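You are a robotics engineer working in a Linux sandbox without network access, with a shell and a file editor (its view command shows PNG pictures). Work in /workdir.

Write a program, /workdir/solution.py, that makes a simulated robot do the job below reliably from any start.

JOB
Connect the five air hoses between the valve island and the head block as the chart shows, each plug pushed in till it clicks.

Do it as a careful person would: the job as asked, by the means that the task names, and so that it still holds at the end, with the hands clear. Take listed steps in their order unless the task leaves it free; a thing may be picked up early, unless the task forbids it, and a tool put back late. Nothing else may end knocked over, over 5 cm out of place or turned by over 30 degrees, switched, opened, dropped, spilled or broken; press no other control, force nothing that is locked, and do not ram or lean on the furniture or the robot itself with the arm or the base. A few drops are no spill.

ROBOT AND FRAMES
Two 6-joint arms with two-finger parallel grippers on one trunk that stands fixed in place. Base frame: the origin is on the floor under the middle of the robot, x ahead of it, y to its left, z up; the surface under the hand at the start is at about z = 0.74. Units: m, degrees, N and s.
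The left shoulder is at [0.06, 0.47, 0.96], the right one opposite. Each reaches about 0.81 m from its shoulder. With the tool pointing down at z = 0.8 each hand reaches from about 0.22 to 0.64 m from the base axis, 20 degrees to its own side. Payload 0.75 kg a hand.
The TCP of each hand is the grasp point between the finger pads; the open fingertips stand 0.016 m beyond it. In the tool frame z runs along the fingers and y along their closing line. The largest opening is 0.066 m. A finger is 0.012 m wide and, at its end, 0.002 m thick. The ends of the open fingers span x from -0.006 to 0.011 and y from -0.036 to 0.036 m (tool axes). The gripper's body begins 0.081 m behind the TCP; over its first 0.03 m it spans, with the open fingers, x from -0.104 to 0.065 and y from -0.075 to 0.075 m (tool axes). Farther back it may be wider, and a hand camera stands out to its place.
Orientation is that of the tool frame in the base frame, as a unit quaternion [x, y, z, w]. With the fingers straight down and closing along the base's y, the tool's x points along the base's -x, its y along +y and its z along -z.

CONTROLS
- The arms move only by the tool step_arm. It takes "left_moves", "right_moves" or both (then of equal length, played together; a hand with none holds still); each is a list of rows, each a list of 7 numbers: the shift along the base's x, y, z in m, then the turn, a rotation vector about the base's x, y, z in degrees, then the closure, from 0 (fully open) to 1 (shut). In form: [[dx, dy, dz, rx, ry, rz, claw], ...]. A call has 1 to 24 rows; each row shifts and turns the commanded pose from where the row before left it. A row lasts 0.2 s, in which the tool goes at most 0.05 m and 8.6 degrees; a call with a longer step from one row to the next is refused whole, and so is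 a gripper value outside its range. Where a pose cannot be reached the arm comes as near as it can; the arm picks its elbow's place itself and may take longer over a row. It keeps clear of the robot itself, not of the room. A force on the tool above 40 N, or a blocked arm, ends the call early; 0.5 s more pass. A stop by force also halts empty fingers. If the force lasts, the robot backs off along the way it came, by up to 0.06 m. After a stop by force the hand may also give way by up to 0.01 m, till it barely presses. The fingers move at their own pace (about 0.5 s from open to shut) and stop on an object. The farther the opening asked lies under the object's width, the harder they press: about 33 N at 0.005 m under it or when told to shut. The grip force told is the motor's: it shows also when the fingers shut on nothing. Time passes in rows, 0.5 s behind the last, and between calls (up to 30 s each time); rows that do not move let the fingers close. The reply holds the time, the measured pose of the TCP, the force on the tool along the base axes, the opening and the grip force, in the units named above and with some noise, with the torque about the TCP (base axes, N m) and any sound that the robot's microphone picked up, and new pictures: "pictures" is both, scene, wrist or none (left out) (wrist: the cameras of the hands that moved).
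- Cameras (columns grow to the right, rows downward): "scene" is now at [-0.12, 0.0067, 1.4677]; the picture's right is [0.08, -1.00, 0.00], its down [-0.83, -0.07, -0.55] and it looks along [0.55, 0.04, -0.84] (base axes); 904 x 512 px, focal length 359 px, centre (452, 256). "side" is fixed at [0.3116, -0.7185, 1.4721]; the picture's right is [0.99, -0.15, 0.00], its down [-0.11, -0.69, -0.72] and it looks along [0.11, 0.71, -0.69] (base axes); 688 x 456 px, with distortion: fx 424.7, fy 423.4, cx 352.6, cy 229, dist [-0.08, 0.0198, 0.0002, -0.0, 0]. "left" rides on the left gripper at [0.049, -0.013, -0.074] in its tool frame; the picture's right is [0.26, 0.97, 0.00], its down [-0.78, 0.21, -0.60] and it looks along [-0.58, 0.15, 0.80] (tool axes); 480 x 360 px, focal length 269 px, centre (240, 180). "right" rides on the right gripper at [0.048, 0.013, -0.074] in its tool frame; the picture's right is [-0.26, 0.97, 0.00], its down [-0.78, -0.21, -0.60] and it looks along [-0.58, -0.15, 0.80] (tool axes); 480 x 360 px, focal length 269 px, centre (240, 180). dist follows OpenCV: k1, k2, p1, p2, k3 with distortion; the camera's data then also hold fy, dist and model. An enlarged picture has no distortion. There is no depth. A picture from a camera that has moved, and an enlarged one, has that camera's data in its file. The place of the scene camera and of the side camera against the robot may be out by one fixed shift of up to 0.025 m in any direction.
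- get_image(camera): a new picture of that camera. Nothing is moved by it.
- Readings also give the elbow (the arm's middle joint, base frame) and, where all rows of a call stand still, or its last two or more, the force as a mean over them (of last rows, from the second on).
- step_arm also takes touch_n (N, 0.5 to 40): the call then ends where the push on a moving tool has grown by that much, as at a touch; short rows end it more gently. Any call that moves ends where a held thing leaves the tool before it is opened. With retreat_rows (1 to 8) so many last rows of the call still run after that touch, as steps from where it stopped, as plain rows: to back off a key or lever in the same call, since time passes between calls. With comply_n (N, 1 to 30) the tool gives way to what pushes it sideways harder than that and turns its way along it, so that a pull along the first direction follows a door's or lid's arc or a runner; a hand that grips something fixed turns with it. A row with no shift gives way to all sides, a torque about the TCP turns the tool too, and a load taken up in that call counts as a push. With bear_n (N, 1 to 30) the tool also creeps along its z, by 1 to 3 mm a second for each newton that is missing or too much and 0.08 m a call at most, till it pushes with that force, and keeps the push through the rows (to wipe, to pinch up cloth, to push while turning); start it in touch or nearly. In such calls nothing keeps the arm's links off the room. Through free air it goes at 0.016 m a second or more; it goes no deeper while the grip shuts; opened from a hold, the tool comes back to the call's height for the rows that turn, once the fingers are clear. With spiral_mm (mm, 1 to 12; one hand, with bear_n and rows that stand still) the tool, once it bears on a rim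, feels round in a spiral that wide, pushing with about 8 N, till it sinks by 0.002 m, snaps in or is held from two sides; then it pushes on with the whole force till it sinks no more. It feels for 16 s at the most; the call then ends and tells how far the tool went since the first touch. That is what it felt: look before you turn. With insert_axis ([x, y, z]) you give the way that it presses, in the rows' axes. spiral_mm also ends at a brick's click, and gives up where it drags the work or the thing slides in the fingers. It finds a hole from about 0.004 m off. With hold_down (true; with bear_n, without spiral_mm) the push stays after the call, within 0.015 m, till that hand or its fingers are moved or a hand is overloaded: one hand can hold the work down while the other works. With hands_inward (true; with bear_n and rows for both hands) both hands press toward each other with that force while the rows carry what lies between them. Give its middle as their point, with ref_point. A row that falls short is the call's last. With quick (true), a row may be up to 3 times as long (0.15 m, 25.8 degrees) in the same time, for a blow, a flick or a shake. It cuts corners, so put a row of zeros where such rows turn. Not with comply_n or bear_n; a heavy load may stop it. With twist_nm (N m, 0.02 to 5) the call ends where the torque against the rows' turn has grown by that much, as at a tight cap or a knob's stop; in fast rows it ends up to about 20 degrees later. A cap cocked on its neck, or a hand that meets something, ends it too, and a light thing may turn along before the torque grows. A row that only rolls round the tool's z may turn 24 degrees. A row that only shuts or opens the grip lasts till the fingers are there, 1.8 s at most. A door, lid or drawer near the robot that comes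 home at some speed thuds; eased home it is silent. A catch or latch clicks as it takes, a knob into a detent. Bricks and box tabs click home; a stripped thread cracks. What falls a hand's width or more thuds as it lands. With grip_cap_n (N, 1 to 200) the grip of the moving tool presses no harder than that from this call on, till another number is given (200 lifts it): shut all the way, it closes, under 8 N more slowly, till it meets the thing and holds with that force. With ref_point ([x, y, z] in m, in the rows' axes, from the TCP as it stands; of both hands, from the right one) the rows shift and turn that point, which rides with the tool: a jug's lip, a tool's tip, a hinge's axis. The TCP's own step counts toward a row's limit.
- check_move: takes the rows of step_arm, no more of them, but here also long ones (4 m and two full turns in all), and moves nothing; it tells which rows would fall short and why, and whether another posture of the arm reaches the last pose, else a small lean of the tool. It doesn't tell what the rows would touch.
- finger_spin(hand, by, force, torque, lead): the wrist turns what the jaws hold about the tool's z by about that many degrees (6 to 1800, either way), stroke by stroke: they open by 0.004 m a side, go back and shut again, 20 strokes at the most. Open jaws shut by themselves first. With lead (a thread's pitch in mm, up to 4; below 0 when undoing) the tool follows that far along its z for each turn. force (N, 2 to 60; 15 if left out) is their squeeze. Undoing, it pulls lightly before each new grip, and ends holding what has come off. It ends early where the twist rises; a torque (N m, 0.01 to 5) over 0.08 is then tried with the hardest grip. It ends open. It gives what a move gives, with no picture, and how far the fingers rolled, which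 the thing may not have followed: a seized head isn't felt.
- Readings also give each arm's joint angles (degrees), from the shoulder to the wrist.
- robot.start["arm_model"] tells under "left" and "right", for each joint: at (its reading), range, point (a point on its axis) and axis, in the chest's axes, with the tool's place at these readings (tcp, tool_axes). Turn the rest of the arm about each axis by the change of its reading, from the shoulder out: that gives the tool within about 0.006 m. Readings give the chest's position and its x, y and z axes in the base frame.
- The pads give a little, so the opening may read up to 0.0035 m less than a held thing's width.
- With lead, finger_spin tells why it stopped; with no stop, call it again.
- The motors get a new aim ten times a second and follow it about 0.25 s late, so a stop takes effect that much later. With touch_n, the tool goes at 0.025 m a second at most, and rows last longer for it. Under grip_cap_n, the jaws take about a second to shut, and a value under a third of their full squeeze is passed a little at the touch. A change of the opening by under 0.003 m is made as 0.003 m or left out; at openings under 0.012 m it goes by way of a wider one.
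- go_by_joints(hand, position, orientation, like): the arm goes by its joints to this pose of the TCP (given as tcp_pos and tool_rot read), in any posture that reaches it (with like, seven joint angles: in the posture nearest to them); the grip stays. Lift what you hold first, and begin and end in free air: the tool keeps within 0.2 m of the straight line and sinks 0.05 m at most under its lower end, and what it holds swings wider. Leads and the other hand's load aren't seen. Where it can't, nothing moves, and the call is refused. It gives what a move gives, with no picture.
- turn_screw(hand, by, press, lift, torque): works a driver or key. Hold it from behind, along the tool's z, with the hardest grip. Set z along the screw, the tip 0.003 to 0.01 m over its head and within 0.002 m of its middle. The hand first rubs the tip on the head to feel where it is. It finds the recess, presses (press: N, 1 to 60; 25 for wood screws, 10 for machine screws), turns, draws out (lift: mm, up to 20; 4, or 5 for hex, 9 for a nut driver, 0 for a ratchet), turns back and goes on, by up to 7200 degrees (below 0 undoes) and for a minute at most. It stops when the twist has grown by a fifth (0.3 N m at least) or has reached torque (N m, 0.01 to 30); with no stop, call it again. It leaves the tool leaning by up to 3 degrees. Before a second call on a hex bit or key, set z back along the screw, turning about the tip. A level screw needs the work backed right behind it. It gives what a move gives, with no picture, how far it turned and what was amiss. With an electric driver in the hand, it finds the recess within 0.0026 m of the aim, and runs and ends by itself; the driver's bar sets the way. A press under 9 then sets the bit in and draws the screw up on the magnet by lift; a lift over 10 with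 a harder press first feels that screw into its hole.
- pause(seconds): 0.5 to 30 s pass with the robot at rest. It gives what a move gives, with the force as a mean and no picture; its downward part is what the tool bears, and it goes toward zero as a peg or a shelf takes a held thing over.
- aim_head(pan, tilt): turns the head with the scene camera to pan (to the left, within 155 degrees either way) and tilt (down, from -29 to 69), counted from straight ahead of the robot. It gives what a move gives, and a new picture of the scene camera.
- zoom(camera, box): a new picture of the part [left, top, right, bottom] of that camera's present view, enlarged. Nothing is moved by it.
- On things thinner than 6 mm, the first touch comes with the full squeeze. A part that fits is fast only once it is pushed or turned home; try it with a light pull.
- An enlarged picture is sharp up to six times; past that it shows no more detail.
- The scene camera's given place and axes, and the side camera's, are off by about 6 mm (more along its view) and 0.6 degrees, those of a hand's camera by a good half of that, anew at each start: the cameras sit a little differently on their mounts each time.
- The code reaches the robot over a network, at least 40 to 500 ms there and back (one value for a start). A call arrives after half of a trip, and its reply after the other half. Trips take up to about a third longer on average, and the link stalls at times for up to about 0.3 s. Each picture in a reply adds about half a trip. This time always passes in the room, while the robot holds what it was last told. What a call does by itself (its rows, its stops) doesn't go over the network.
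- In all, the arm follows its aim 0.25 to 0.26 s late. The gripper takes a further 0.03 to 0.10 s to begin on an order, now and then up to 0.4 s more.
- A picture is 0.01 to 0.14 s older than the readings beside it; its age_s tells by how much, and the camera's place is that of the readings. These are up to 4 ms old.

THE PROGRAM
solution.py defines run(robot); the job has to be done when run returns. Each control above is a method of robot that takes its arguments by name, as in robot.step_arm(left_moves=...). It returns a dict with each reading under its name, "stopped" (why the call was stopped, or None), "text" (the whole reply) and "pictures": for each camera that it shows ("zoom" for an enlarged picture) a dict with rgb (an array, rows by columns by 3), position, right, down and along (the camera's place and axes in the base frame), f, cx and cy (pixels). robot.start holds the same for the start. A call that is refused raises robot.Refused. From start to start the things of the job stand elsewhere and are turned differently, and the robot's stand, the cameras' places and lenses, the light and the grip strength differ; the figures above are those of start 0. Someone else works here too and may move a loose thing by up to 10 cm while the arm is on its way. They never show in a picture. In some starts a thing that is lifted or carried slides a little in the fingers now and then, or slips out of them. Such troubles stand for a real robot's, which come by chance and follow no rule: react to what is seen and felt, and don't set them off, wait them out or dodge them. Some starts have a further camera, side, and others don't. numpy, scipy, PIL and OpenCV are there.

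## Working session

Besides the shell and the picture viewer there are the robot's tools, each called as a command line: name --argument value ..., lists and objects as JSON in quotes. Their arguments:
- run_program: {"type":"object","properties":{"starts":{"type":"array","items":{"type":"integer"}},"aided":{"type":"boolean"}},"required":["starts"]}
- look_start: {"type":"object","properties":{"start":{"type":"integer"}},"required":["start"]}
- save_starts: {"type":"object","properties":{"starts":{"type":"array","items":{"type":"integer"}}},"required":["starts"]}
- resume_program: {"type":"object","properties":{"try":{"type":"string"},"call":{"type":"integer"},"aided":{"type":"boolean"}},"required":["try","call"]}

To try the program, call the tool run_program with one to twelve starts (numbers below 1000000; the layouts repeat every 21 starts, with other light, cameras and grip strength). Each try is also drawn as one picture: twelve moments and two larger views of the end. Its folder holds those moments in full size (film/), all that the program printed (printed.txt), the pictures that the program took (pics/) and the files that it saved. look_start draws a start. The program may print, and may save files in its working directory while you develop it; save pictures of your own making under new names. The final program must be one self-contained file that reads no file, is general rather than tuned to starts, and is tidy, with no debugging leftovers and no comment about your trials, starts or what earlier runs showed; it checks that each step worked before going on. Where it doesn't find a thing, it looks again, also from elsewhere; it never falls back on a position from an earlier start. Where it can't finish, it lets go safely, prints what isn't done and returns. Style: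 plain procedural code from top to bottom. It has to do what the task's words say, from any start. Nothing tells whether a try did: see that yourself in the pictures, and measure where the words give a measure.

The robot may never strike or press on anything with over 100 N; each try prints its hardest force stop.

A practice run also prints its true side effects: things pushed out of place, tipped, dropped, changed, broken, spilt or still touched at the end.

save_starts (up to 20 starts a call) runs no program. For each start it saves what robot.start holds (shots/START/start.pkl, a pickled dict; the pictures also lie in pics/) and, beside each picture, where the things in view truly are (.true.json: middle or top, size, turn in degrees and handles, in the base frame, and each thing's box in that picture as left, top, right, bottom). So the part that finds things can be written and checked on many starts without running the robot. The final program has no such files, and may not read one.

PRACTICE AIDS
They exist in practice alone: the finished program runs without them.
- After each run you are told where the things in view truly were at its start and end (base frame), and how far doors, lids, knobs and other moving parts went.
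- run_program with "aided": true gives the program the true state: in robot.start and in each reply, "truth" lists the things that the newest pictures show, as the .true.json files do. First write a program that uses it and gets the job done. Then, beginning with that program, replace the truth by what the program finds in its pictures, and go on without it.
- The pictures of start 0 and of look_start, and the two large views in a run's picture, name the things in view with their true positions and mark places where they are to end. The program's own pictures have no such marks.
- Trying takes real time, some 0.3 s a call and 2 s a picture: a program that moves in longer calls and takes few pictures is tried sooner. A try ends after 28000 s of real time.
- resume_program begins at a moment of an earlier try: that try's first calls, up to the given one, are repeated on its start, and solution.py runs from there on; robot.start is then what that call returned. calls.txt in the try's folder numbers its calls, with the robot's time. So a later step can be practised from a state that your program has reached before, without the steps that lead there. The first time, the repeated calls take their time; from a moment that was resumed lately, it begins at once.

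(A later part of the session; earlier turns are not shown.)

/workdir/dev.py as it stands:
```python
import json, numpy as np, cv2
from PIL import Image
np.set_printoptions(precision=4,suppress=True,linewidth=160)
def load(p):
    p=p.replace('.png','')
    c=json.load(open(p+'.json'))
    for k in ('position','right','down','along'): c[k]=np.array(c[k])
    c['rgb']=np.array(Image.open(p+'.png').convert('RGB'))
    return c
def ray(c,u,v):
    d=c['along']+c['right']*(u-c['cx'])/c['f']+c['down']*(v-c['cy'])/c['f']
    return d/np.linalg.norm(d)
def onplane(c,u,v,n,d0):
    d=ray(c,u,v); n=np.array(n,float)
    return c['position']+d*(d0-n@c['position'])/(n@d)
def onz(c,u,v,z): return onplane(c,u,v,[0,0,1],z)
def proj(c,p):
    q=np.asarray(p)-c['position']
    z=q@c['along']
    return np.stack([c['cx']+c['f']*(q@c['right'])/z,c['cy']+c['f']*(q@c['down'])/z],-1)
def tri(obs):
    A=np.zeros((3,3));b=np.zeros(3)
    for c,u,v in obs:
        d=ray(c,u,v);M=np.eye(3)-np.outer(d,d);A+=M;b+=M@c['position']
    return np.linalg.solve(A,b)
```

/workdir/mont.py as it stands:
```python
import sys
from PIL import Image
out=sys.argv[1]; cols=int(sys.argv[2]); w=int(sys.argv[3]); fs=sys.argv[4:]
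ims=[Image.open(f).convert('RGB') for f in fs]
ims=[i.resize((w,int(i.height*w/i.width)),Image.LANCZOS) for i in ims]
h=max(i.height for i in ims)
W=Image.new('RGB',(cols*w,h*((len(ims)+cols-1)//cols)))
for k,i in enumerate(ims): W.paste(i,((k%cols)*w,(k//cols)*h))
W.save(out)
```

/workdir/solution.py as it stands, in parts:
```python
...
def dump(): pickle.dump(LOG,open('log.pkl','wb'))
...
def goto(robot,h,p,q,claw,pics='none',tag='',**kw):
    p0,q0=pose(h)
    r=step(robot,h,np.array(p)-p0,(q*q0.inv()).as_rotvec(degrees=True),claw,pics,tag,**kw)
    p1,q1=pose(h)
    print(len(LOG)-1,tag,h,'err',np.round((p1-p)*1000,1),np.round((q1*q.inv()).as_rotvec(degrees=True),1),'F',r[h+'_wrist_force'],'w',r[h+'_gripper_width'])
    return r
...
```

```bash
cd /workdir; P=runs/003_start0/pics; ls $P | grep png | tr '\n' ' '; python3 mont.py view/a.png 3 520 $P/034_zoom.png $P/033_left.png $P/035_left.png $P/066_zoom.png $P/065_right.png $P/067_right.png $P/008_left.png $P/014_left.png $P/015_left.png
```

```text
000_left.png 000_right.png 000_scene.png 000_side.png 004_scene.png 005_zoom.png 006_zoom.png 007_left.png 008_left.png 010_left.png 011_left.png 012_left.png 014_left.png 015_left.png 016_left.png 018_left.png 019_left.png 020_left.png 022_left.png 023_left.png 024_left.png 026_left.png 027_left.png 028_left.png 030_left.png 031_left.png 032_left.png 033_left.png 035_left.png 036_left.png 037_left.png 039_left.png 040_left.png 041_left.png 043_left.png 044_zoom.png 045_left.png 045_scene.png 049_right.png 050_right.png 052_right.png 053_right.png 054_right.png 056_right.png 057_right.png 058_right.png 060_right.png 061_right.png 062_right.png 064_right.png 065_right.png 066_right.png 068_right.png 069_right.png 070_right.png 071_right.png 073_right.png 074_right.png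 075_right.png 076_right.png 078_right.png 079_right.png 080_right.png 081_right.png 083_right.png 084_right.png 086_zoom.png 087_right.png 087_scene.png Traceback (most recent call last):
  File "/workdir/mont.py", line 4, in <module>
    ims=[Image.open(f).convert('RGB') for f in fs]
         ~~~~~~~~~~^^^
    fp = builtins.open(filename, "rb")
FileNotFoundError: [Errno 2] No such file or directory: 'runs/003_start0/pics/034_zoom.png'
```

View /workdir/view/a.png

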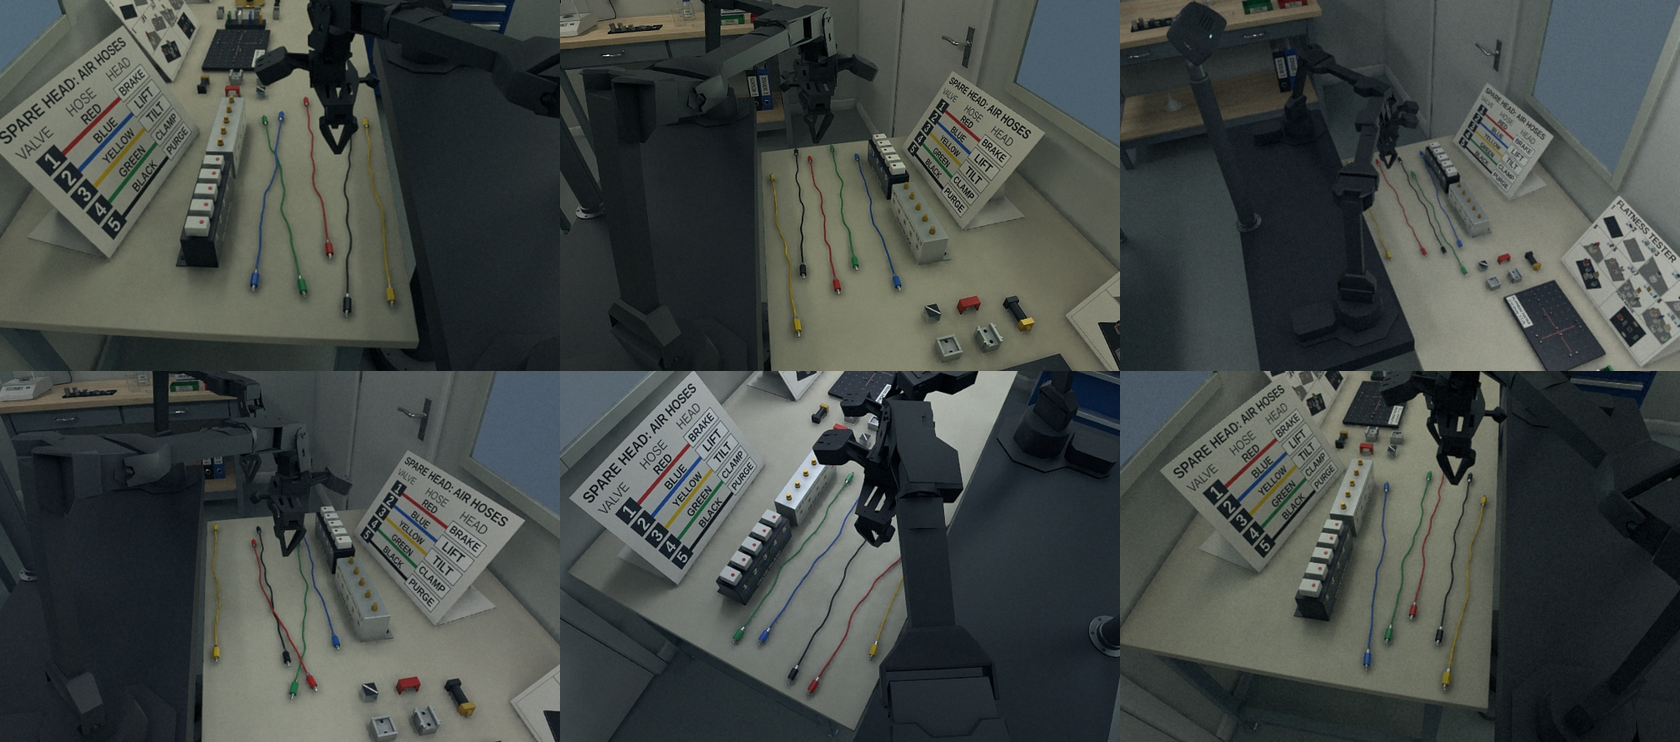

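```bash
cd /workdir; P=runs/003_start0/pics; head -12 runs/003_start0/calls.txt; python3 mont.py view/a.png 3 520 $P/044_zoom.png $P/043_left.png $P/045_left.png $P/086_zoom.png $P/084_right.png $P/087_right.png $P/010_left.png $P/018_left.png $P/019_left.png
```

```text
1 2.4 s step_arm
2 5.3 s step_arm
3 5.7 s get_image
4 6.2 s zoom
5 6.8 s zoom
6 10.3 s step_arm
7 12.2 s step_arm
8 14.5 s step_arm
9 16.3 s step_arm
10 18.6 s step_arm
11 20.5 s step_arm
12 23.4 s step_arm
```

View /workdir/view/a.png

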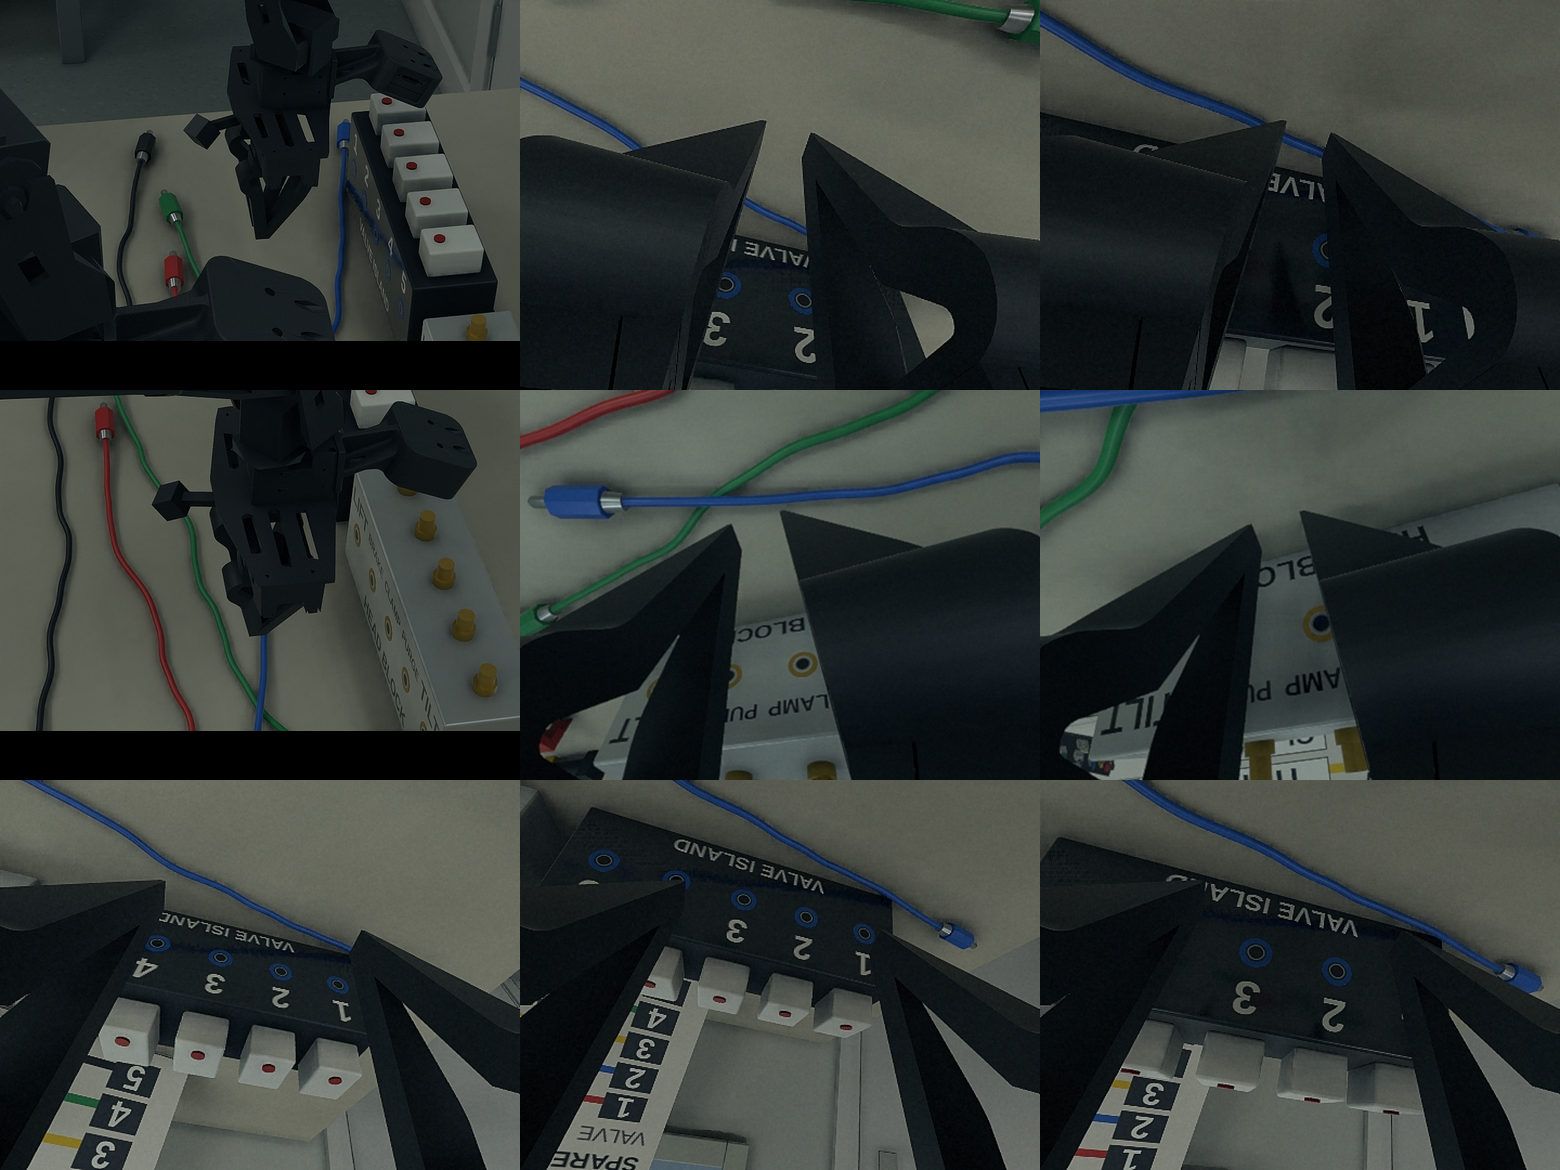

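```bash
cd /workdir; P=runs/003_start0/pics; python3 -c "
from dev import *
import pickle
from scipy.spatial.transform import Rotation as R
ims=[]
for f in ('007_left','049_right'):
    c=load('$P/'+f)
    h=f.split('_')[1]
    L=pickle.load(open('runs/003_start0/log.pkl','rb'))
    e=[e for e in L if h in e['pics'] and np.allclose(e['pics'][h]['position'],c['position'],atol=1e-4)][0]
    p=np.array(e[h+'_tcp_pos']);M=R.from_quat(e[h+'_tool_rot']).as_matrix()
    t=dict(c); t['position']=M.T@(c['position']-p)
    for k in ('right','down','along'): t[k]=M.T@c[k]
    print({k:t[k] for k in ('position','right','down','along')})
    g=(255*(c['rgb']/255.)**0.5).astype(np.uint8)
    for y in (-0.033,0.033):
        xs=np.arange(-.05,.03,.0002); zs=np.arange(-.06,.03,.0002)
        X,Z=np.meshgrid(xs,zs); uv=proj(t,np.stack([X,X*0+y,Z],-1)).astype(np.float32)
        im=cv2.remap(g,uv[...,0],uv[...,1],cv2.INTER_LINEAR)
        im[::50,::4]=255; im[::4,::50]=255; cv2.circle(im,(250,300),4,(255,0,0),-1)
        ims.append(im)
Image.fromarray(np.hstack(ims)).save('view/a.png')
"
```

```text
{'position': array([ 0.0487, -0.012 , -0.0739]), 'right': array([0.2565, 0.9666, 0.001 ]), 'down': array([-0.776 ,  0.2065, -0.596 ]), 'along': array([-0.5763,  0.1521,  0.803 ])}
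{'position': array([ 0.0493,  0.0127, -0.0747]), 'right': array([-0.2589,  0.9659,  0.0009]), 'down': array([-0.7767, -0.2076, -0.5947]), 'along': array([-0.5743, -0.1547,  0.8038])}
```

View /workdir/view/a.png

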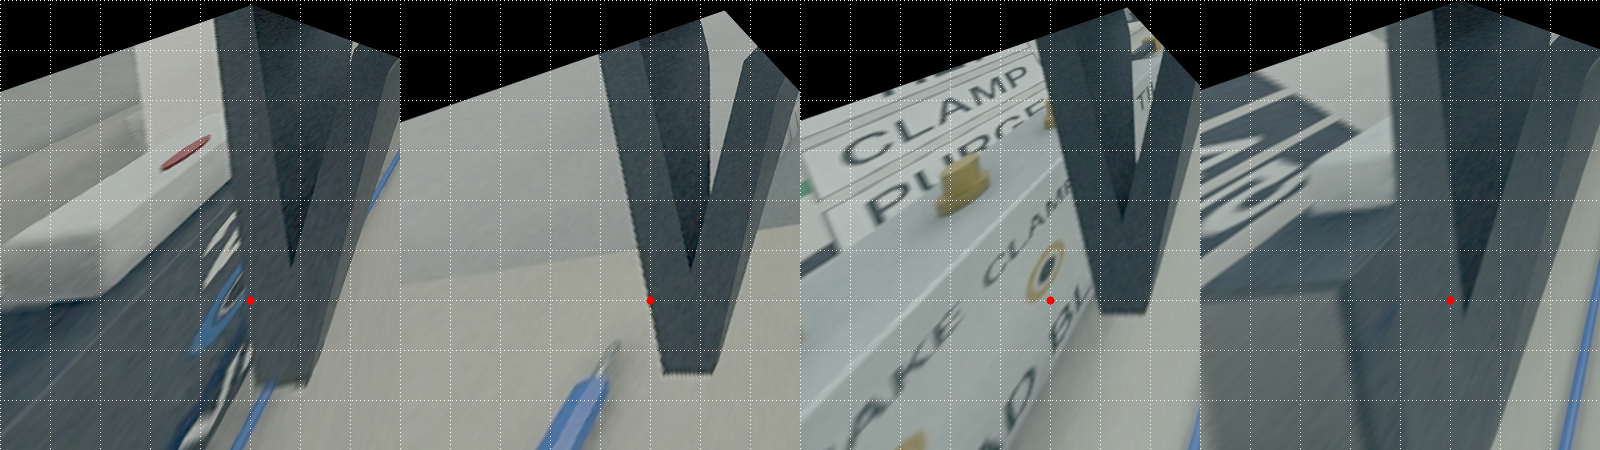

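```bash
cd /workdir; cat > kin.py <<'E'
import numpy as np
from scipy.spatial.transform import Rotation as R
IDX=[0,1,3,4,5,6]
def model(start,h):
    m=start['arm_model'][h]
    ax=np.array(m['axis'])[IDX]; ax/=np.linalg.norm(ax,axis=1)[:,None]
    return dict(at=np.radians(np.array(m['at'])[IDX]),pt=np.array(m['point'])[IDX]+[0,0,0.96],ax=ax,tcp=np.array(m['tcp'])+[0,0,0.96],rot=R.from_matrix(np.array(m['tool_axes']).T).as_matrix())
def fk(m,q,jac=False):
    M=np.eye(3);t=np.zeros(3);A=[];P=[]
    for j in range(6):
        a=M@m['ax'][j];p=M@m['pt'][j]+t;A.append(a);P.append(p)
        Q=R.from_rotvec(a*(q[j]-m['at'][j])).as_matrix()
        M=Q@M;t=Q@(t-p)+p
    p=M@m['tcp']+t;Rm=M@m['rot']
    if jac:
        A=np.array(A);P=np.array(P)
        return p,Rm,np.vstack([np.cross(A,p-P).T,A.T])
    return p,Rm
def ik(m,p,Rm,q):
    q=np.array(q,float)
    for i in range(30):
        p1,R1,J=fk(m,q,True)
        e=np.r_[p-p1,R.from_matrix(Rm@R1.T).as_rotvec()]
        d=np.linalg.solve(J.T@J+1e-8*np.eye(6),J.T@e)
        q+=d/max(1,np.abs(d).max()/0.3)
        if np.abs(d).max()<1e-7:break
    return q
E
cat > an1.py <<'E'
import pickle,sys,io,contextlib
from kin import *
np.set_printoptions(precision=2,suppress=True,linewidth=200)
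run='runs/003_start0'
L=pickle.load(open(run+'/log.pkl','rb'))
class Fake:
    def __init__(s): s.i=0; s.start=dict(L[0],pictures=L[0]['pics']); s.calls=[None]
    def __getattr__(s,n):
        def f(**k):
            s.i+=1; s.calls.append((n,k)); return dict(L[s.i])
        return f
g={};exec(open(run+'/solution.py').read().replace('    dump()',''),g)
F=Fake()
with contextlib.redirect_stdout(io.StringIO()): g['run'](F)
for h in ('left','right'):
    m=model(L[0],h)
    cp=np.array(L[0][h+'_tcp_pos']);cr=R.from_quat(L[0][h+'_tool_rot'])
    qo=m['at']
    for i in range(1,len(L)):
        n,k=F.calls[i]
        if h+'_moves' not in k: continue
        for r in k[h+'_moves']:
            cp=cp+r[:3];cr=R.from_rotvec(r[3:6],degrees=True)*cr
        e=L[i];q=np.radians(np.array(e[h+'_joint angles'])[IDX])
        p,Rm=fk(m,q)
        qm=ik(m,np.array(e[h+'_tcp_pos']),R.from_quat(e[h+'_tool_rot']).as_matrix(),q)
        qc=ik(m,cp,cr.as_matrix(),q)
        _,_,J=fk(m,qm,True)
        tau=J.T@np.r_[e[h+'_wrist_force'],e[h+'_torque']]
        print(i,'fk%4.1f'%(np.linalg.norm(p-e[h+'_tcp_pos'])*1000),'move',np.degrees(qm-qo).round(1),'trail',np.degrees(qc-qm),'tau',tau)
        qo=qm
E
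python3 an1.py
```

```text
1 fk 0.2 move [-25.3 -35.5  39.1   0.5  -4.9 -25.1] trail [ 0.3  -0.05  0.58 -0.52 -0.28  0.41] tau [-0.01  0.05 -1.49  0.03 -1.1   0.07]
6 fk 0.4 move [ 11.8  46.6 -28.4  -8.2 -25.1  15.9] trail [ 0.27  0.93 -1.68 -0.49  0.69  0.85] tau [-0.37  0.27  2.06 -0.02  1.38 -0.05]
7 fk 0.4 move [-1.4  9.5 -6.6 -0.2 -3.4 -0.1] trail [-0.4   0.69 -1.47 -0.25  0.51 -0.5 ] tau [-0.47  0.44  2.18  0.08  1.41  0.1 ]
8 fk 0.4 move [  8.9   1.9 -14.   -0.1  12.8   6.3] trail [ 0.09  0.81 -1.91 -0.26  1.02  0.45] tau [-0.68  0.92  2.54 -0.1   1.62 -0.08]
9 fk 0.4 move [-1.5  8.5 -5.7  0.  -2.7 -0.2] trail [-0.14  0.76 -2.19 -0.2   1.11 -0.28] tau [0.17 0.99 2.94 0.16 2.05 0.02]
10 fk 0.5 move [  7.3   7.5 -24.8  -0.1  18.1   4.3] trail [ 0.12  0.75 -1.96 -0.18  0.77  0.17] tau [-0.35  1.19  3.09  0.07  2.76 -0.06]
11 fk 0.6 move [-1.7  9.6 -8.7  0.1 -1.5 -1.1] trail [-0.15  0.64 -2.19  0.06  1.19 -0.41] tau [-0.   -1.3  -0.99 -0.06 -0.39  0.06]
12 fk 0.8 move [ -5.7 -41.7  72.7 -28.1 -41.5  18.6] trail [-0.2  -0.37 -0.66 -0.03  0.62  0.21] tau [ 0.66  0.47 -1.76 -0.14 -1.1  -0.03]
13 fk 0.4 move [-2.8  8.1 -3.4 -5.3 -4.8  4.6] trail [-0.21  0.6  -1.34  0.55  0.43 -0.42] tau [-0.26 -0.78  1.09  0.08  0.83 -0.03]
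14 fk 0.4 move [ 10.3   2.4 -14.7   7.4  14.7  -1.1] trail [ 0.12  0.56 -1.69  0.84  1.12 -1.17] tau [-0.5   0.41  1.93  0.25  1.09  0.04]
15 fk 0.6 move [-2.2  8.2 -4.2 -0.9 -4.  -0.9] trail [-0.07  0.47 -2.09  0.81  1.32 -1.04] tau [-0.54 -0.11  1.7   0.21  1.22  0.05]
16 fk 0.6 move [  7.6   4.1 -19.4   5.   16.6  -2.6] trail [ 0.11  0.82 -2.25  0.33  1.16 -0.17] tau [-1.14  0.82  2.69  0.18  1.93  0.03]
17 fk 0.5 move [-2.   8.  -4.8 -0.6 -3.7  0.1] trail [-0.23  0.71 -2.27  0.57  1.04 -0.52] tau [-1.29  0.04  2.13  0.07  1.96  0.01]
18 fk 0.5 move [ -6.2 -11.9  21.6   3.7  -8.8  -4.1] trail [-0.24 -1.14 -1.06  0.92  1.1  -1.03] tau [ 0.34  0.55 -1.73 -0.16 -1.28  0.03]
19 fk 0.6 move [-0.6 -1.4  2.5 -0.1 -1.3 -0. ] trail [-0.38 -0.98 -1.14  0.71  1.11 -1.15] tau [ 0.8   0.37 -2.18  0.04 -1.6   0.12]
20 fk 0.5 move [ 0.3  0.  -1.6  0.4  1.2 -0.2] trail [ 0.06  0.28 -1.93  0.63  1.27 -0.84] tau [0.11 0.7  2.25 0.35 1.26 0.02]
21 fk 0.6 move [ 0.6  0.9 -2.3  0.4  1.2 -0.1] trail [ 0.25  0.71 -2.17  0.49  1.41 -0.67] tau [-0.32  0.51  2.34  0.3   1.41  0.07]
22 fk 0.4 move [-0.2  0.   1.2 -0.  -1.  -0. ] trail [-0.26 -0.64 -0.84  0.24  1.01 -0.71] tau [ 1.32  0.1  -1.61  0.24 -1.22  0.14]
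23 fk 0.1 move [ 0.  -0.8  0.   0.3  1.  -0.8] trail [-0.28 -0.77 -1.2   0.45  1.15 -0.73] tau [ 0.49  0.62 -1.6  -0.06 -1.37  0.04]
24 fk 0.4 move [-0.  -0.1  0.3 -0.3 -1.  -0.1] trail [-0.27  0.25 -1.12  0.21  0.95  0.12] tau [ 0.26 -0.27 -1.04 -0.1  -0.57 -0.05]
25 fk 0.4 move [-0.   0.4  0.2 -0.7 -1.1  0.9] trail [-0.25  0.82 -1.06  0.37  0.88  0.02] tau [ 0.43 -1.48 -1.01 -0.07 -0.2  -0.04]
26 fk 0.4 move [-0.  -0.   0.1  0.4  0.9 -0.1] trail [-0.23 -0.17 -1.47  0.48  1.16 -0.66] tau [ 0.64  0.95  0.02  0.19 -0.39  0.06]
27 fk 0.5 move [ 0.5 -0.4  1.6 -0.5 -0.3  1.1] trail [ 0.18 -0.95 -0.87  0.36  0.83 -0.14] tau [ 0.65  0.74 -1.82 -0.11 -1.47 -0.07]
28 fk 0.3 move [-0.3  0.  -1.2  0.4  0.4 -0.9] trail [-0.38  0.18 -1.8   0.58  0.99 -0.83] tau [-0.67  0.92  1.77  0.18  0.95  0.09]
29 fk 0.5 move [-1.   0.7 -2.2  0.8  0.4 -1.7] trail [-0.26  0.63 -1.9   0.44  1.21 -0.72] tau [-0.26  0.18  2.2   0.28  1.45  0.07]
30 fk 0.1 move [ 0.3 -0.1  1.6 -0.5 -0.7  0.9] trail [ 0.25 -0.45 -1.2   0.29  1.21 -0.06] tau [ 0.65 -0.37 -1.97 -0.14 -1.23 -0.07]
31 fk 0.3 move [ -3.3  -8.8   7.4  25.4  -3.8 -59.2] trail [ 0.1  -1.21 -0.18 -1.52  0.15  1.19] tau [ 0.11  0.69 -1.37  0.07 -1.11  0.08]
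32 fk 0.6 move [  6.9  11.1 -22.1 -22.3  33.1  92.4] trail [-0.05  0.57 -1.7   1.04  0.79  0.08] tau [-1.04  0.97  2.67 -0.01  1.83 -0.1 ]
33 fk 0.2 move [ -8.3   5.7  -1.7  24.   -6.4 -53.8] trail [ 0.05  0.74 -1.81 -0.11  1.   -0.22] tau [0.03 0.2  1.96 0.02 1.64 0.07]
35 fk 0.6 move [  3.8  -2.9  14.5 -28.1 -25.2  20.6] trail [ 0.46 -1.09 -0.69 -0.1   0.66  0.37] tau [ 0.4   0.92 -1.49 -0.09 -1.3  -0.02]
36 fk 0.1 move [  0.2 -11.9  -7.2  26.6  32.  -16.2] trail [ 0.33 -0.59 -1.93  0.35  1.34 -0.25] tau [-0.21  1.38  0.51 -0.06 -0.27  0.08]
37 fk 0.3 move [-20.4 -53.7  47.    1.5   5.5 -22. ] trail [ 0.09 -0.2   0.53 -0.12  0.04 -0.02] tau [ 0.02 -0.28 -1.64  0.05 -0.92  0.1 ]
2 fk 0.4 move [-34.3 -35.1  53.6   0.5 -19.7 -34.2] trail [ 0.62  0.14  1.01 -0.58 -1.26  0.74] tau [ 0.11 -0.33 -1.88  0.07 -0.88  0.03]
38 fk 0.4 move [ 23.2  64.8 -59.8  -8.8 -10.7  25.8] trail [ 0.18  1.07 -2.32 -0.35  0.99  0.3 ] tau [-0.74  0.73  2.71 -0.14  2.03 -0.09]
39 fk 0.6 move [-2.1  8.4 -7.4  0.2 -1.6 -1.7] trail [-0.19  1.28 -2.85 -0.13  1.04 -0.27] tau [0.1  0.9  2.98 0.2  2.44 0.05]
40 fk 0.7 move [ -4.7 -19.3  27.5   0.3  -8.5  -4.2] trail [-0.15 -0.77 -0.38 -0.24  0.22  0.17] tau [ 0.71  0.03 -2.42  0.19 -1.76  0.08]
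41 fk 0.4 move [-2.6  5.4 -2.2  0.5 -4.3 -2. ] trail [ 0.17  0.64 -1.5  -0.8   0.34  0.69] tau [-0.04  0.16  2.11  0.17  1.53  0.1 ]
42 fk 0.2 move [ -5.5 -14.8  18.    0.2  -3.3  -5.3] trail [-0.03 -0.59 -0.17 -0.83  0.04  0.46] tau [ 0.56  0.57 -1.85  0.23 -1.49  0.09]
43 fk 0.6 move [-2.2  6.6 -2.6  0.  -4.4 -2.1] trail [-0.19  0.79 -1.14 -1.02 -0.34  0.63] tau [0.17 0.53 2.47 0.24 1.51 0.09]
44 fk 0.5 move [ 21.9   7.  -16.5 -25.2   3.6  35.1] trail [ 0.36  0.78 -1.77 -0.51  1.05  0.84] tau [-0.79  0.04  1.66  0.07  1.28 -0.04]
45 fk 0.5 move [-1.2  7.9 -5.4 -0.9 -2.5  0.4] trail [-0.34  0.8  -1.78  0.07  0.62  0.52] tau [-0.63  0.12  2.4   0.25  1.81 -0.02]
46 fk 0.3 move [ -4.5 -17.9  23.6  -1.3  -6.8   0.4] trail [-0.29 -0.68 -0.08 -0.58  0.17  0.61] tau [ 0.67  0.74 -1.86 -0.07 -1.33  0.07]
47 fk 0.9 move [-2.9  6.  -1.9 -3.2 -5.2  0.7] trail [-0.11  0.61 -1.01 -0.8   0.15  1.31] tau [-0.54 -0.1   1.75  0.1   1.13 -0.05]
48 fk 0.4 move [ -5.5 -15.5  18.   -0.8  -4.6  -2.8] trail [-0.24 -0.06 -0.64 -0.38  0.48  0.5 ] tau [ 0.3   0.36 -1.6  -0.11 -0.85  0.07]
49 fk 0.6 move [-2.8  8.  -3.  -5.  -5.3  3. ] trail [-0.29  1.03 -1.61 -0.38  0.78  0.67] tau [-0.33 -0.34  1.6   0.1   0.88 -0.05]
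50 fk 0.7 move [  7.4   7.6 -17.6  15.1  13.9  -8.3] trail [ 0.24  0.92 -1.72 -0.15  1.   -0.04] tau [-0.1   0.14  2.08  0.33  1.19  0.08]
51 fk 0.5 move [ 0.7  1.  -1.9  0.2  1.  -0.1] trail [ 0.45  1.01 -1.98 -0.07  1.19  0.28] tau [-0.59  0.29  1.99  0.08  1.13 -0.05]
52 fk 0.2 move [-0.2 -0.   1.3 -0.3 -1.1  0.2] trail [-0.25 -0.09 -1.12 -0.07  1.08 -0.19] tau [ 0.25  0.19 -1.43 -0.02 -0.87  0.08]
53 fk 0.5 move [-0.9 -0.6  1.7 -0.1 -0.9 -0.5] trail [-0.23 -0.6  -0.75 -0.28  0.74  0.03] tau [ 0.88  1.03 -1.31  0.08 -1.16  0.06]
54 fk 0.6 move [ 0.2 -0.1 -0.9  0.   0.7 -0. ] trail [ 0.48  0.57 -1.94 -0.02  1.27  0.32] tau [-0.66  0.9   2.1   0.06  1.05 -0.08]
55 fk 0.5 move [ 0.   0.1 -0.6  1.   1.5 -0.8] trail [ 0.45 -0.56 -1.65 -0.24  0.99  0.14] tau [-0.3   1.96  1.37  0.18  0.25  0.04]
56 fk 0.5 move [ 0.  -0.1  0.1 -0.7 -1.   0.3] trail [ 0.43  0.6  -1.45 -0.32  0.81  0.77] tau [-0.09  0.14  1.2   0.1   0.74 -0.05]
57 fk 0.2 move [ 0.   1.  -0.1 -0.8 -1.1  1.2] trail [ 0.39  0.76 -1.11 -0.3   0.77  0.58] tau [-0.57 -0.79  0.34 -0.14  0.56 -0.06]
58 fk 0.3 move [-0.  -0.1  0.1  0.6  0.8 -0.5] trail [ 0.39 -0.26 -1.44 -0.13  1.12  0.05] tau [ 0.38  0.9  -0.11  0.11 -0.41  0.04]
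59 fk 0.5 move [ 0.8 -0.7  1.3 -0.5 -0.2  0.9] trail [ 0.45 -0.67 -0.7  -0.47  0.78  0.82] tau [ 0.63  0.42 -1.98 -0.14 -1.33 -0.05]
60 fk 0.6 move [-0.3 -0.  -1.1  0.5  0.1 -1.1] trail [-0.14  0.47 -1.67 -0.15  1.15  0.19] tau [0.11 0.84 1.94 0.31 0.86 0.05]
61 fk 0.2 move [-0.9  0.8 -2.1  1.1  0.7 -1.9] trail [-0.07  0.83 -1.73 -0.42  0.98  0.42] tau [-0.03 -0.22  1.88  0.26  1.18  0.05]
62 fk 0.2 move [ 0.3 -0.   1.2 -0.9 -0.4  1.4] trail [ 0.46 -0.28 -0.75 -0.33  0.8   0.67] tau [ 0.5   0.09 -1.79 -0.18 -1.11 -0.07]
63 fk 0.4 move [  4.6  -0.  -10.4   5.   26.2  33.8] trail [ 0.15  0.74 -1.74  0.63  0.86  0.25] tau [-1.1   0.95  2.55 -0.03  1.53 -0.1 ]
64 fk 0.2 move [ -7.8  -8.1  16.3  24.8 -27.8 -98. ] trail [ 0.16 -0.78 -0.07 -2.21 -0.42  1.95] tau [ 0.16  0.12 -2.17  0.09 -1.3   0.03]
65 fk 0.3 move [ -0.5  13.6 -19.3  -3.3  23.9  39.9] trail [-0.27  1.   -1.8  -0.39  0.76  1.08] tau [-0.39  0.41  2.3  -0.2   1.56 -0.09]
67 fk 0.7 move [  2.8  -0.9  12.4 -27.5 -25.8  25.6] trail [ 0.56 -0.48 -1.06 -0.39  1.06  0.82] tau [ 0.21  0.18 -1.98 -0.25 -1.19 -0.07]
68 fk 0.3 move [  0.8 -12.2  -7.5  28.7  34.6 -20.8] trail [ 0.34 -0.79 -1.14 -0.1   0.79  0.12] tau [-0.28  1.65  1.07 -0.09  0.01  0.08]
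69 fk 0.5 move [-16.5 -48.6  37.1   1.1   9.7 -17.9] trail [-0.31  0.37  0.89 -0.45 -0.98 -0.02] tau [ 0.06 -0.24 -1.45  0.1  -0.84  0.09]
```

```bash
cd /workdir; cat > an2.py <<'E'
import pickle,glob
from dev import *
from kin import *
from scipy.optimize import least_squares
from scipy.ndimage import map_coordinates, gaussian_filter
run='runs/003_start0'
L=pickle.load(open(run+'/log.pkl','rb'))
def facefrom(c,a,b,pp):
    a=onz(c,*a,.74);b=onz(c,*b,.74);t=(b-a)/np.linalg.norm(b-a);n=np.array([-t[1],t[0],0])
    P=np.array([onplane(c,*p,n,n@a) for p in pp]); return P.mean(0),(P[4]-P[0])/4
P='runs/002_start0/pics/'
cv_=load(P+'002_zoom');ch=load(P+'003_zoom')
F={'left':(cv_,)+facefrom(cv_,(201,363),(784,391),[(249,295),(367,300),(485,305),(604,311),(723,316)]),
   'right':(ch,)+facefrom(ch,(138,397),(734,426),[(210,326),(331,332),(452,337),(574,343),(696,349)])}
def feat(rgb,s):
    g=np.sqrt(rgb.astype(float)); g=g.mean(2)+ (g[...,0]-g[...,2])*0.0
    return gaussian_filter(g,s)
out=[]
for h in ('left','right'):
    c0,o,sp=F[h]; k=np.linalg.norm(sp)/0.042; t=sp/np.linalg.norm(sp); up=np.array([0,0,1.]);up-=t*(up@t)
    U,W=np.meshgrid(np.arange(-.104,.104,.0005),np.arange(-.035,.035,.0005))
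    uv=proj(c0,o+k*(U[...,None]*t+W[...,None]*up))
    T=map_coordinates(feat(c0['rgb'],.7),[uv[...,1],uv[...,0]],order=1)
    Image.fromarray(np.clip(T*18,0,255).astype(np.uint8)[::-1]).save(f'view/T{h}.png')
    X=o+U[...,None]*t+W[...,None]*up
    fs=sorted(glob.glob(run+f'/pics/*_{h}.png'))[1:]
    st=np.array([load(f)['rgb'].mean(2) for f in fs]); 
    m=((np.percentile(st,85,axis=0)<45)); m=cv2.dilate(cv2.morphologyEx(m.astype(np.uint8),cv2.MORPH_OPEN,np.ones((3,3))),np.ones((9,9)))
    m=np.zeros((360,480),np.uint8)
    pl=[np.array([(0,92),(158,88),(158,115),(55,360),(0,360)]),np.array([(333,132),(480,205),(480,360),(355,360),(316,158)])]
    if h=='right': pl=[np.array([(0,200),(133,134),(148,160),(112,360),(0,360)]),np.array([(311,86),(480,90),(480,360),(412,360),(311,120)])]
    cv2.fillPoly(m,pl,1)
    Es=[e for e in L[1:] if h in e['pics']]
    x=np.zeros(6)
    for f,e in zip(fs,Es):
        if e['tag']=='closed':continue
        c=load(f)
        def cam(x):
            Q=R.from_rotvec(x[3:]).as_matrix(); d=dict(c); d['position']=o+Q@(c['position']-o)+x[:3]
            for k in ('right','down','along'): d[k]=Q@c[k]
            return d
        def hp(A,ok,s):
            w=gaussian_filter(ok*1.,s)+1e-6; w2=gaussian_filter(ok*1.,12)+1e-6
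            return gaussian_filter(A*ok,s)/w-gaussian_filter(A*ok,12)/w2
        G=feat(c['rgb'],.3)
        def samp(x):
            uv=proj(cam(x),X); return map_coordinates(G,[uv[...,1],uv[...,0]],order=1), map_coordinates(m*1.,[uv[...,1],uv[...,0]],order=1,cval=1)<.01
        best=(-1,None)
        for dy in np.arange(-.02,.021,.002):
            for dz in np.arange(-.024,.025,.002):
                if len(out) and out[-1]['h']==h and e['tag']=='small': break
                xx=np.r_[0,dy,dz,x[3:]];A,ok=samp(xx)
                if ok.sum()<3000: continue
                a=hp(A,ok,2)[ok];b=hp(T,ok,2)[ok];sc=a@b/np.linalg.norm(a)/np.linalg.norm(b)
                if sc>best[0]:best=(sc,xx)
        if best[1] is not None: x=best[1]
        for s in (3,1.5,1):
            A,ok=samp(x); ok=cv2.erode(ok.astype(np.uint8),np.ones((5,5)))>0; b=hp(T,ok,s)[ok]; b/=b.std()
            def res(x):
                a=hp(samp(x)[0],ok,s)[ok]; return (a/a.std()-b)[::3]
            r=least_squares(res,x,x_scale=[.001]*3+[.01]*3,diff_step=None,loss='soft_l1',f_scale=.5,max_nfev=15); x=r.x
        d=cam(x); tcp=np.array(e[h+'_tcp_pos']); Q=R.from_rotvec(x[3:])
        dt=d['position']+Q.apply(tcp-c['position'])-tcp
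        print(e['n'],h,'rms%.2f'%r.fun.std(),'tcp',tcp,'dtcp',(dt*1000).round(1),'drot',np.degrees(x[3:]).round(2),flush=True)
        out.append(dict(h=h,n=e['n'],rms=r.fun.std(),dt=dt,dr=x[3:].copy()))
pickle.dump(out,open('an2.pkl','wb'))
E
time python3 an2.py
```

```text
6 left rms0.25 tcp [0.4459 0.1948 0.8566] dtcp [ 1.7 11.4 -0.3] drot [-2.21  2.76  1.45]
7 left rms0.23 tcp [0.4775 0.1854 0.8096] dtcp [ 0.5 11.6 -0.1] drot [-2.19  2.56  1.73]
8 left rms0.24 tcp [0.4533 0.1037 0.8587] dtcp [ 1.3 12.3  0. ] drot [-2.2   2.14  0.57]
9 left rms0.19 tcp [0.4778 0.0991 0.8086] dtcp [ 1.4 12.2 -0.3] drot [-2.22  2.16  0.62]
10 left rms0.21 tcp [0.454  0.0207 0.8608] dtcp [ 2.  12.4  0.9] drot [-2.2   2.42 -0.25]
11 left rms0.29 tcp [0.4789 0.0179 0.808 ] dtcp [ 2.1 11.9  1. ] drot [-2.22  2.46 -0.28]
12 left rms0.23 tcp [0.4492 0.1887 0.8586] dtcp [ 1.8 15.7 -1.5] drot [-1.2   2.4   1.73]
13 left rms0.26 tcp [0.4785 0.1922 0.8152] dtcp [ 1.1 16.6 -1.1] drot [-1.01  2.35  2.07]
14 left rms0.26 tcp [0.4535 0.1023 0.8584] dtcp [ 1.9 16.7 -1.3] drot [-1.24  2.49  1.25]
15 left rms0.34 tcp [0.4769 0.0997 0.8074] dtcp [ 1.3 16.6 -1. ] drot [-1.3   2.19  1.01]
Still running in the background as job /tmp/bash_jobs.1000/618fa1a1f3e9 (pid 1261).
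```

```bash
cd /workdir; kill -- -$(cat /tmp/bash_jobs.1000/618fa1a1f3e9/pid); python3 - <<'E'
s=open('an2.py').read()
s=s.replace("if len(out) and out[-1]['h']==h and e['tag']=='small': break","if len(out) and out[-1]['h']==h and out[-1]['rms']<.5 and abs(x[3:]).sum()>0: break")
s=s.replace("np.arange(-.104,.104,.0005),np.arange(-.035,.035,.0005)","np.arange(-.104,.104,.0007),np.arange(-.035,.035,.0007)")
s=s.replace("gaussian_filter(ok*1.,s)","GF(ok*1.,s)").replace("gaussian_filter(ok*1.,12)","GF(ok*1.,12)").replace("gaussian_filter(A*ok,s)","GF(A*ok,s)").replace("gaussian_filter(A*ok,12)","GF(A*ok,12)")
s=s.replace("out=[]","out=[]\nGF=lambda a,s:cv2.GaussianBlur(a.astype(np.float32),(0,0),s).astype(float) if s>0 else a")
s=s.replace("for s in (3,1.5,1):","for s in (5,2.5,1):").replace("diff_step=None","jac=lambda x:np.stack([(res(x+d)-res(x-d))/2/d.max() for d in np.diag([1e-4]*3+[1e-3]*3)],1)").replace("max_nfev=15","max_nfev=8").replace("ok.sum()<3000","ok.sum()<1500")
open('an2.py','w').write(s)
E
export OMP_NUM_THREADS=1 OPENBLAS_NUM_THREADS=1; time python3 an2.py
```

```text
6 left rms0.22 tcp [0.4459 0.1948 0.8566] dtcp [ 3.  12.3 -0.3] drot [-2.37  3.25  0.92]
7 left rms0.20 tcp [0.4775 0.1854 0.8096] dtcp [-0.1 11.5  0.2] drot [-2.09  2.43  1.83]
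8 left rms0.23 tcp [0.4533 0.1037 0.8587] dtcp [ 1.4 12.3  0.1] drot [-2.21  2.19  0.6 ]
9 left rms0.17 tcp [0.4778 0.0991 0.8086] dtcp [ 1.5 12.2 -0.3] drot [-2.22  2.2   0.65]
10 left rms0.18 tcp [0.454  0.0207 0.8608] dtcp [ 1.9 12.5  1. ] drot [-2.21  2.43 -0.27]
11 left rms0.29 tcp [0.4789 0.0179 0.808 ] dtcp [ 2.1 11.9  1. ] drot [-2.24  2.45 -0.26]
12 left rms0.21 tcp [0.4492 0.1887 0.8586] dtcp [ 1.7 15.7 -1.5] drot [-1.19  2.37  1.74]
13 left rms0.25 tcp [0.4785 0.1922 0.8152] dtcp [ 1.2 16.7 -1.2] drot [-1.03  2.28  1.96]
14 left rms0.25 tcp [0.4535 0.1023 0.8584] dtcp [ 1.8 16.7 -1.3] drot [-1.24  2.46  1.22]
15 left rms0.37 tcp [0.4769 0.0997 0.8074] dtcp [ 1.2 16.6 -1. ] drot [-1.28  2.16  1.05]
16 left rms0.31 tcp [0.4528 0.0208 0.8616] dtcp [ 2.4 15.7 -0.7] drot [-1.25  2.54  0.65]
17 left rms0.38 tcp [0.4773 0.0182 0.8093] dtcp [ 2.2 15.  -0.8] drot [-1.24  2.33  0.79]
18 left rms0.34 tcp [0.4706 0.0994 0.8092] dtcp [ 1.4 15.6 -0.8] drot [-1.55  2.34  0.9 ]
19 left rms0.32 tcp [0.4691 0.1082 0.8102] dtcp [ 1.1 15.6 -0.8] drot [-1.52  2.    0.94]
20 left rms0.31 tcp [0.4712 0.1019 0.8179] dtcp [ 1.7 15.5 -0.7] drot [-1.54  2.36  0.95]
21 left rms0.30 tcp [0.4724 0.0929 0.8206] dtcp [ 1.8 15.4 -0.8] drot [-1.53  2.4   0.97]
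22 left rms0.32 tcp [0.4707 0.0969 0.8145] dtcp [ 1.6 15.6 -0.7] drot [-1.56  2.33  0.9 ]
23 left rms0.29 tcp [0.4698 0.0983 0.8215] dtcp [ 1.6 15.4 -0.7] drot [-1.56  2.3   0.93]
24 left rms0.29 tcp [0.4709 0.0966 0.8215] dtcp [ 1.7 15.4 -0.5] drot [-1.57  2.35  0.92]
25 left rms0.31 tcp [0.4723 0.0958 0.8174] dtcp [ 1.4 15.5 -0.6] drot [-1.47  2.24  1.02]
26 left rms0.33 tcp [0.4699 0.0988 0.8159] dtcp [ 1.5 15.5 -0.7] drot [-1.49  2.29  0.96]
27 left rms0.34 tcp [0.4629 0.1016 0.8115] dtcp [ 0.8 15.5 -0.6] drot [-1.46  2.08  0.95]
28 left rms0.33 tcp [0.4682 0.0992 0.8174] dtcp [ 1.5 15.5 -0.6] drot [-1.52  2.31  0.94]
29 left rms0.26 tcp [0.4794 0.0986 0.8212] dtcp [ 1.7 15.2 -0.7] drot [-1.55  2.38  1.09]
30 left rms0.31 tcp [0.4733 0.1013 0.8145] dtcp [ 1.4 15.2 -0.7] drot [-1.51  2.24  0.99]
31 left rms0.20 tcp [0.4377 0.0958 0.8477] dtcp [ 3.5 10.5  1.9] drot [-1.82  1.51  1.39]
32 left rms1.17 tcp [0.4432 0.1045 0.8602] dtcp [ -4.5   8.2 -15.2] drot [-1.16 -5.19  4.92]
38 right rms0.25 tcp [ 0.4472 -0.062   0.8533] dtcp [ 8.5  9.7 -5. ] drot [ 0.21  0.89 -0.71]
39 right rms0.21 tcp [ 0.4769 -0.0585  0.8099] dtcp [ 7.8  9.6 -4.8] drot [ 0.31  0.93 -0.54]
40 right rms0.25 tcp [ 0.4532 -0.142   0.8531] dtcp [ 8.8 10.2 -4.8] drot [ 0.12  0.76 -1.02]
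41 right rms0.22 tcp [ 0.4781 -0.1481  0.817 ] dtcp [ 8.9  9.9 -4.6] drot [ 0.11  0.79 -1.08]
42 right rms0.20 tcp [ 0.4522 -0.2257  0.8561] dtcp [ 9.  10.7 -3.8] drot [ 0.05  0.66 -1.33]
43 right rms0.17 tcp [ 0.4753 -0.231   0.8165] dtcp [ 8.8 10.4 -3.8] drot [ 0.05  0.59 -1.52]
44 right rms0.24 tcp [ 0.4556 -0.0649  0.8567] dtcp [ 9.8  8.1 -3. ] drot [ 0.45  1.15 -0.62]
45 right rms0.22 tcp [ 0.4758 -0.0566  0.811 ] dtcp [ 8.9  7.9 -2.7] drot [ 0.51  1.17 -0.53]
46 right rms0.23 tcp [ 0.4527 -0.1417  0.8546] dtcp [10.   8.6 -2.9] drot [ 0.18  0.87 -1.13]
47 right rms0.24 tcp [ 0.4785 -0.1483  0.8165] dtcp [10.   8.3 -2.5] drot [ 0.23  0.94 -1.18]
48 right rms0.21 tcp [ 0.4509 -0.2276  0.8566] dtcp [ 9.9  8.5 -1.8] drot [ 0.36  0.55 -1.05]
49 right rms0.20 tcp [ 0.4767 -0.2308  0.8145] dtcp [10.1  8.  -1.8] drot [ 0.39  0.65 -1.14]
50 right rms0.21 tcp [ 0.4741 -0.1493  0.8192] dtcp [ 9.9  8.6 -3.2] drot [ 0.19  0.9  -1.18]
51 right rms0.22 tcp [ 0.4749 -0.1413  0.8188] dtcp [10.   8.8 -3.3] drot [ 0.23  0.9  -1.13]
52 right rms0.23 tcp [ 0.4724 -0.1448  0.8132] dtcp [ 9.7  8.5 -3. ] drot [ 0.27  0.87 -1.12]
53 right rms0.23 tcp [ 0.4724 -0.1551  0.8103] dtcp [ 9.9  8.6 -2.9] drot [ 0.25  0.9  -1.2 ]
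54 right rms0.22 tcp [ 0.4744 -0.1519  0.8151] dtcp [ 9.8  8.6 -3.1] drot [ 0.25  0.88 -1.16]
55 right rms0.21 tcp [ 0.4729 -0.153   0.8159] dtcp [ 9.9  8.7 -3.1] drot [ 0.23  0.91 -1.17]
56 right rms0.22 tcp [ 0.4752 -0.1505  0.8174] dtcp [ 9.7  8.5 -3. ] drot [ 0.21  0.85 -1.18]
57 right rms0.23 tcp [ 0.4767 -0.1486  0.8107] dtcp [ 9.7  8.5 -3. ] drot [ 0.24  0.92 -1.17]
58 right rms0.24 tcp [ 0.4742 -0.1509  0.81  ] dtcp [ 9.8  8.6 -3.2] drot [ 0.23  0.96 -1.18]
59 right rms0.22 tcp [ 0.466  -0.1496  0.8098] dtcp [ 9.7  8.6 -3.1] drot [ 0.19  0.99 -1.29]
60 right rms0.23 tcp [ 0.4716 -0.1467  0.8154] dtcp [ 9.7  8.6 -3. ] drot [ 0.23  0.92 -1.16]
61 right rms0.22 tcp [ 0.4817 -0.1469  0.8181] dtcp [ 9.6  8.7 -3.2] drot [ 0.26  0.75 -1.07]
62 right rms0.23 tcp [ 0.4769 -0.1493  0.8131] dtcp [ 9.7  8.5 -3.1] drot [ 0.22  0.88 -1.16]
63 right rms0.26 tcp [ 0.4394 -0.1463  0.855 ] dtcp [10.1  2.9 -3.7] drot [ 0.19  0.67 -0.72]
64 right rms0.53 tcp [ 0.4366 -0.1391  0.8436] dtcp [ 2.6 14.  -2.4] drot [-0.05  0.31 -1.67]
real	3m6.692s
user	3m3.952s
sys	0m0.583s
```

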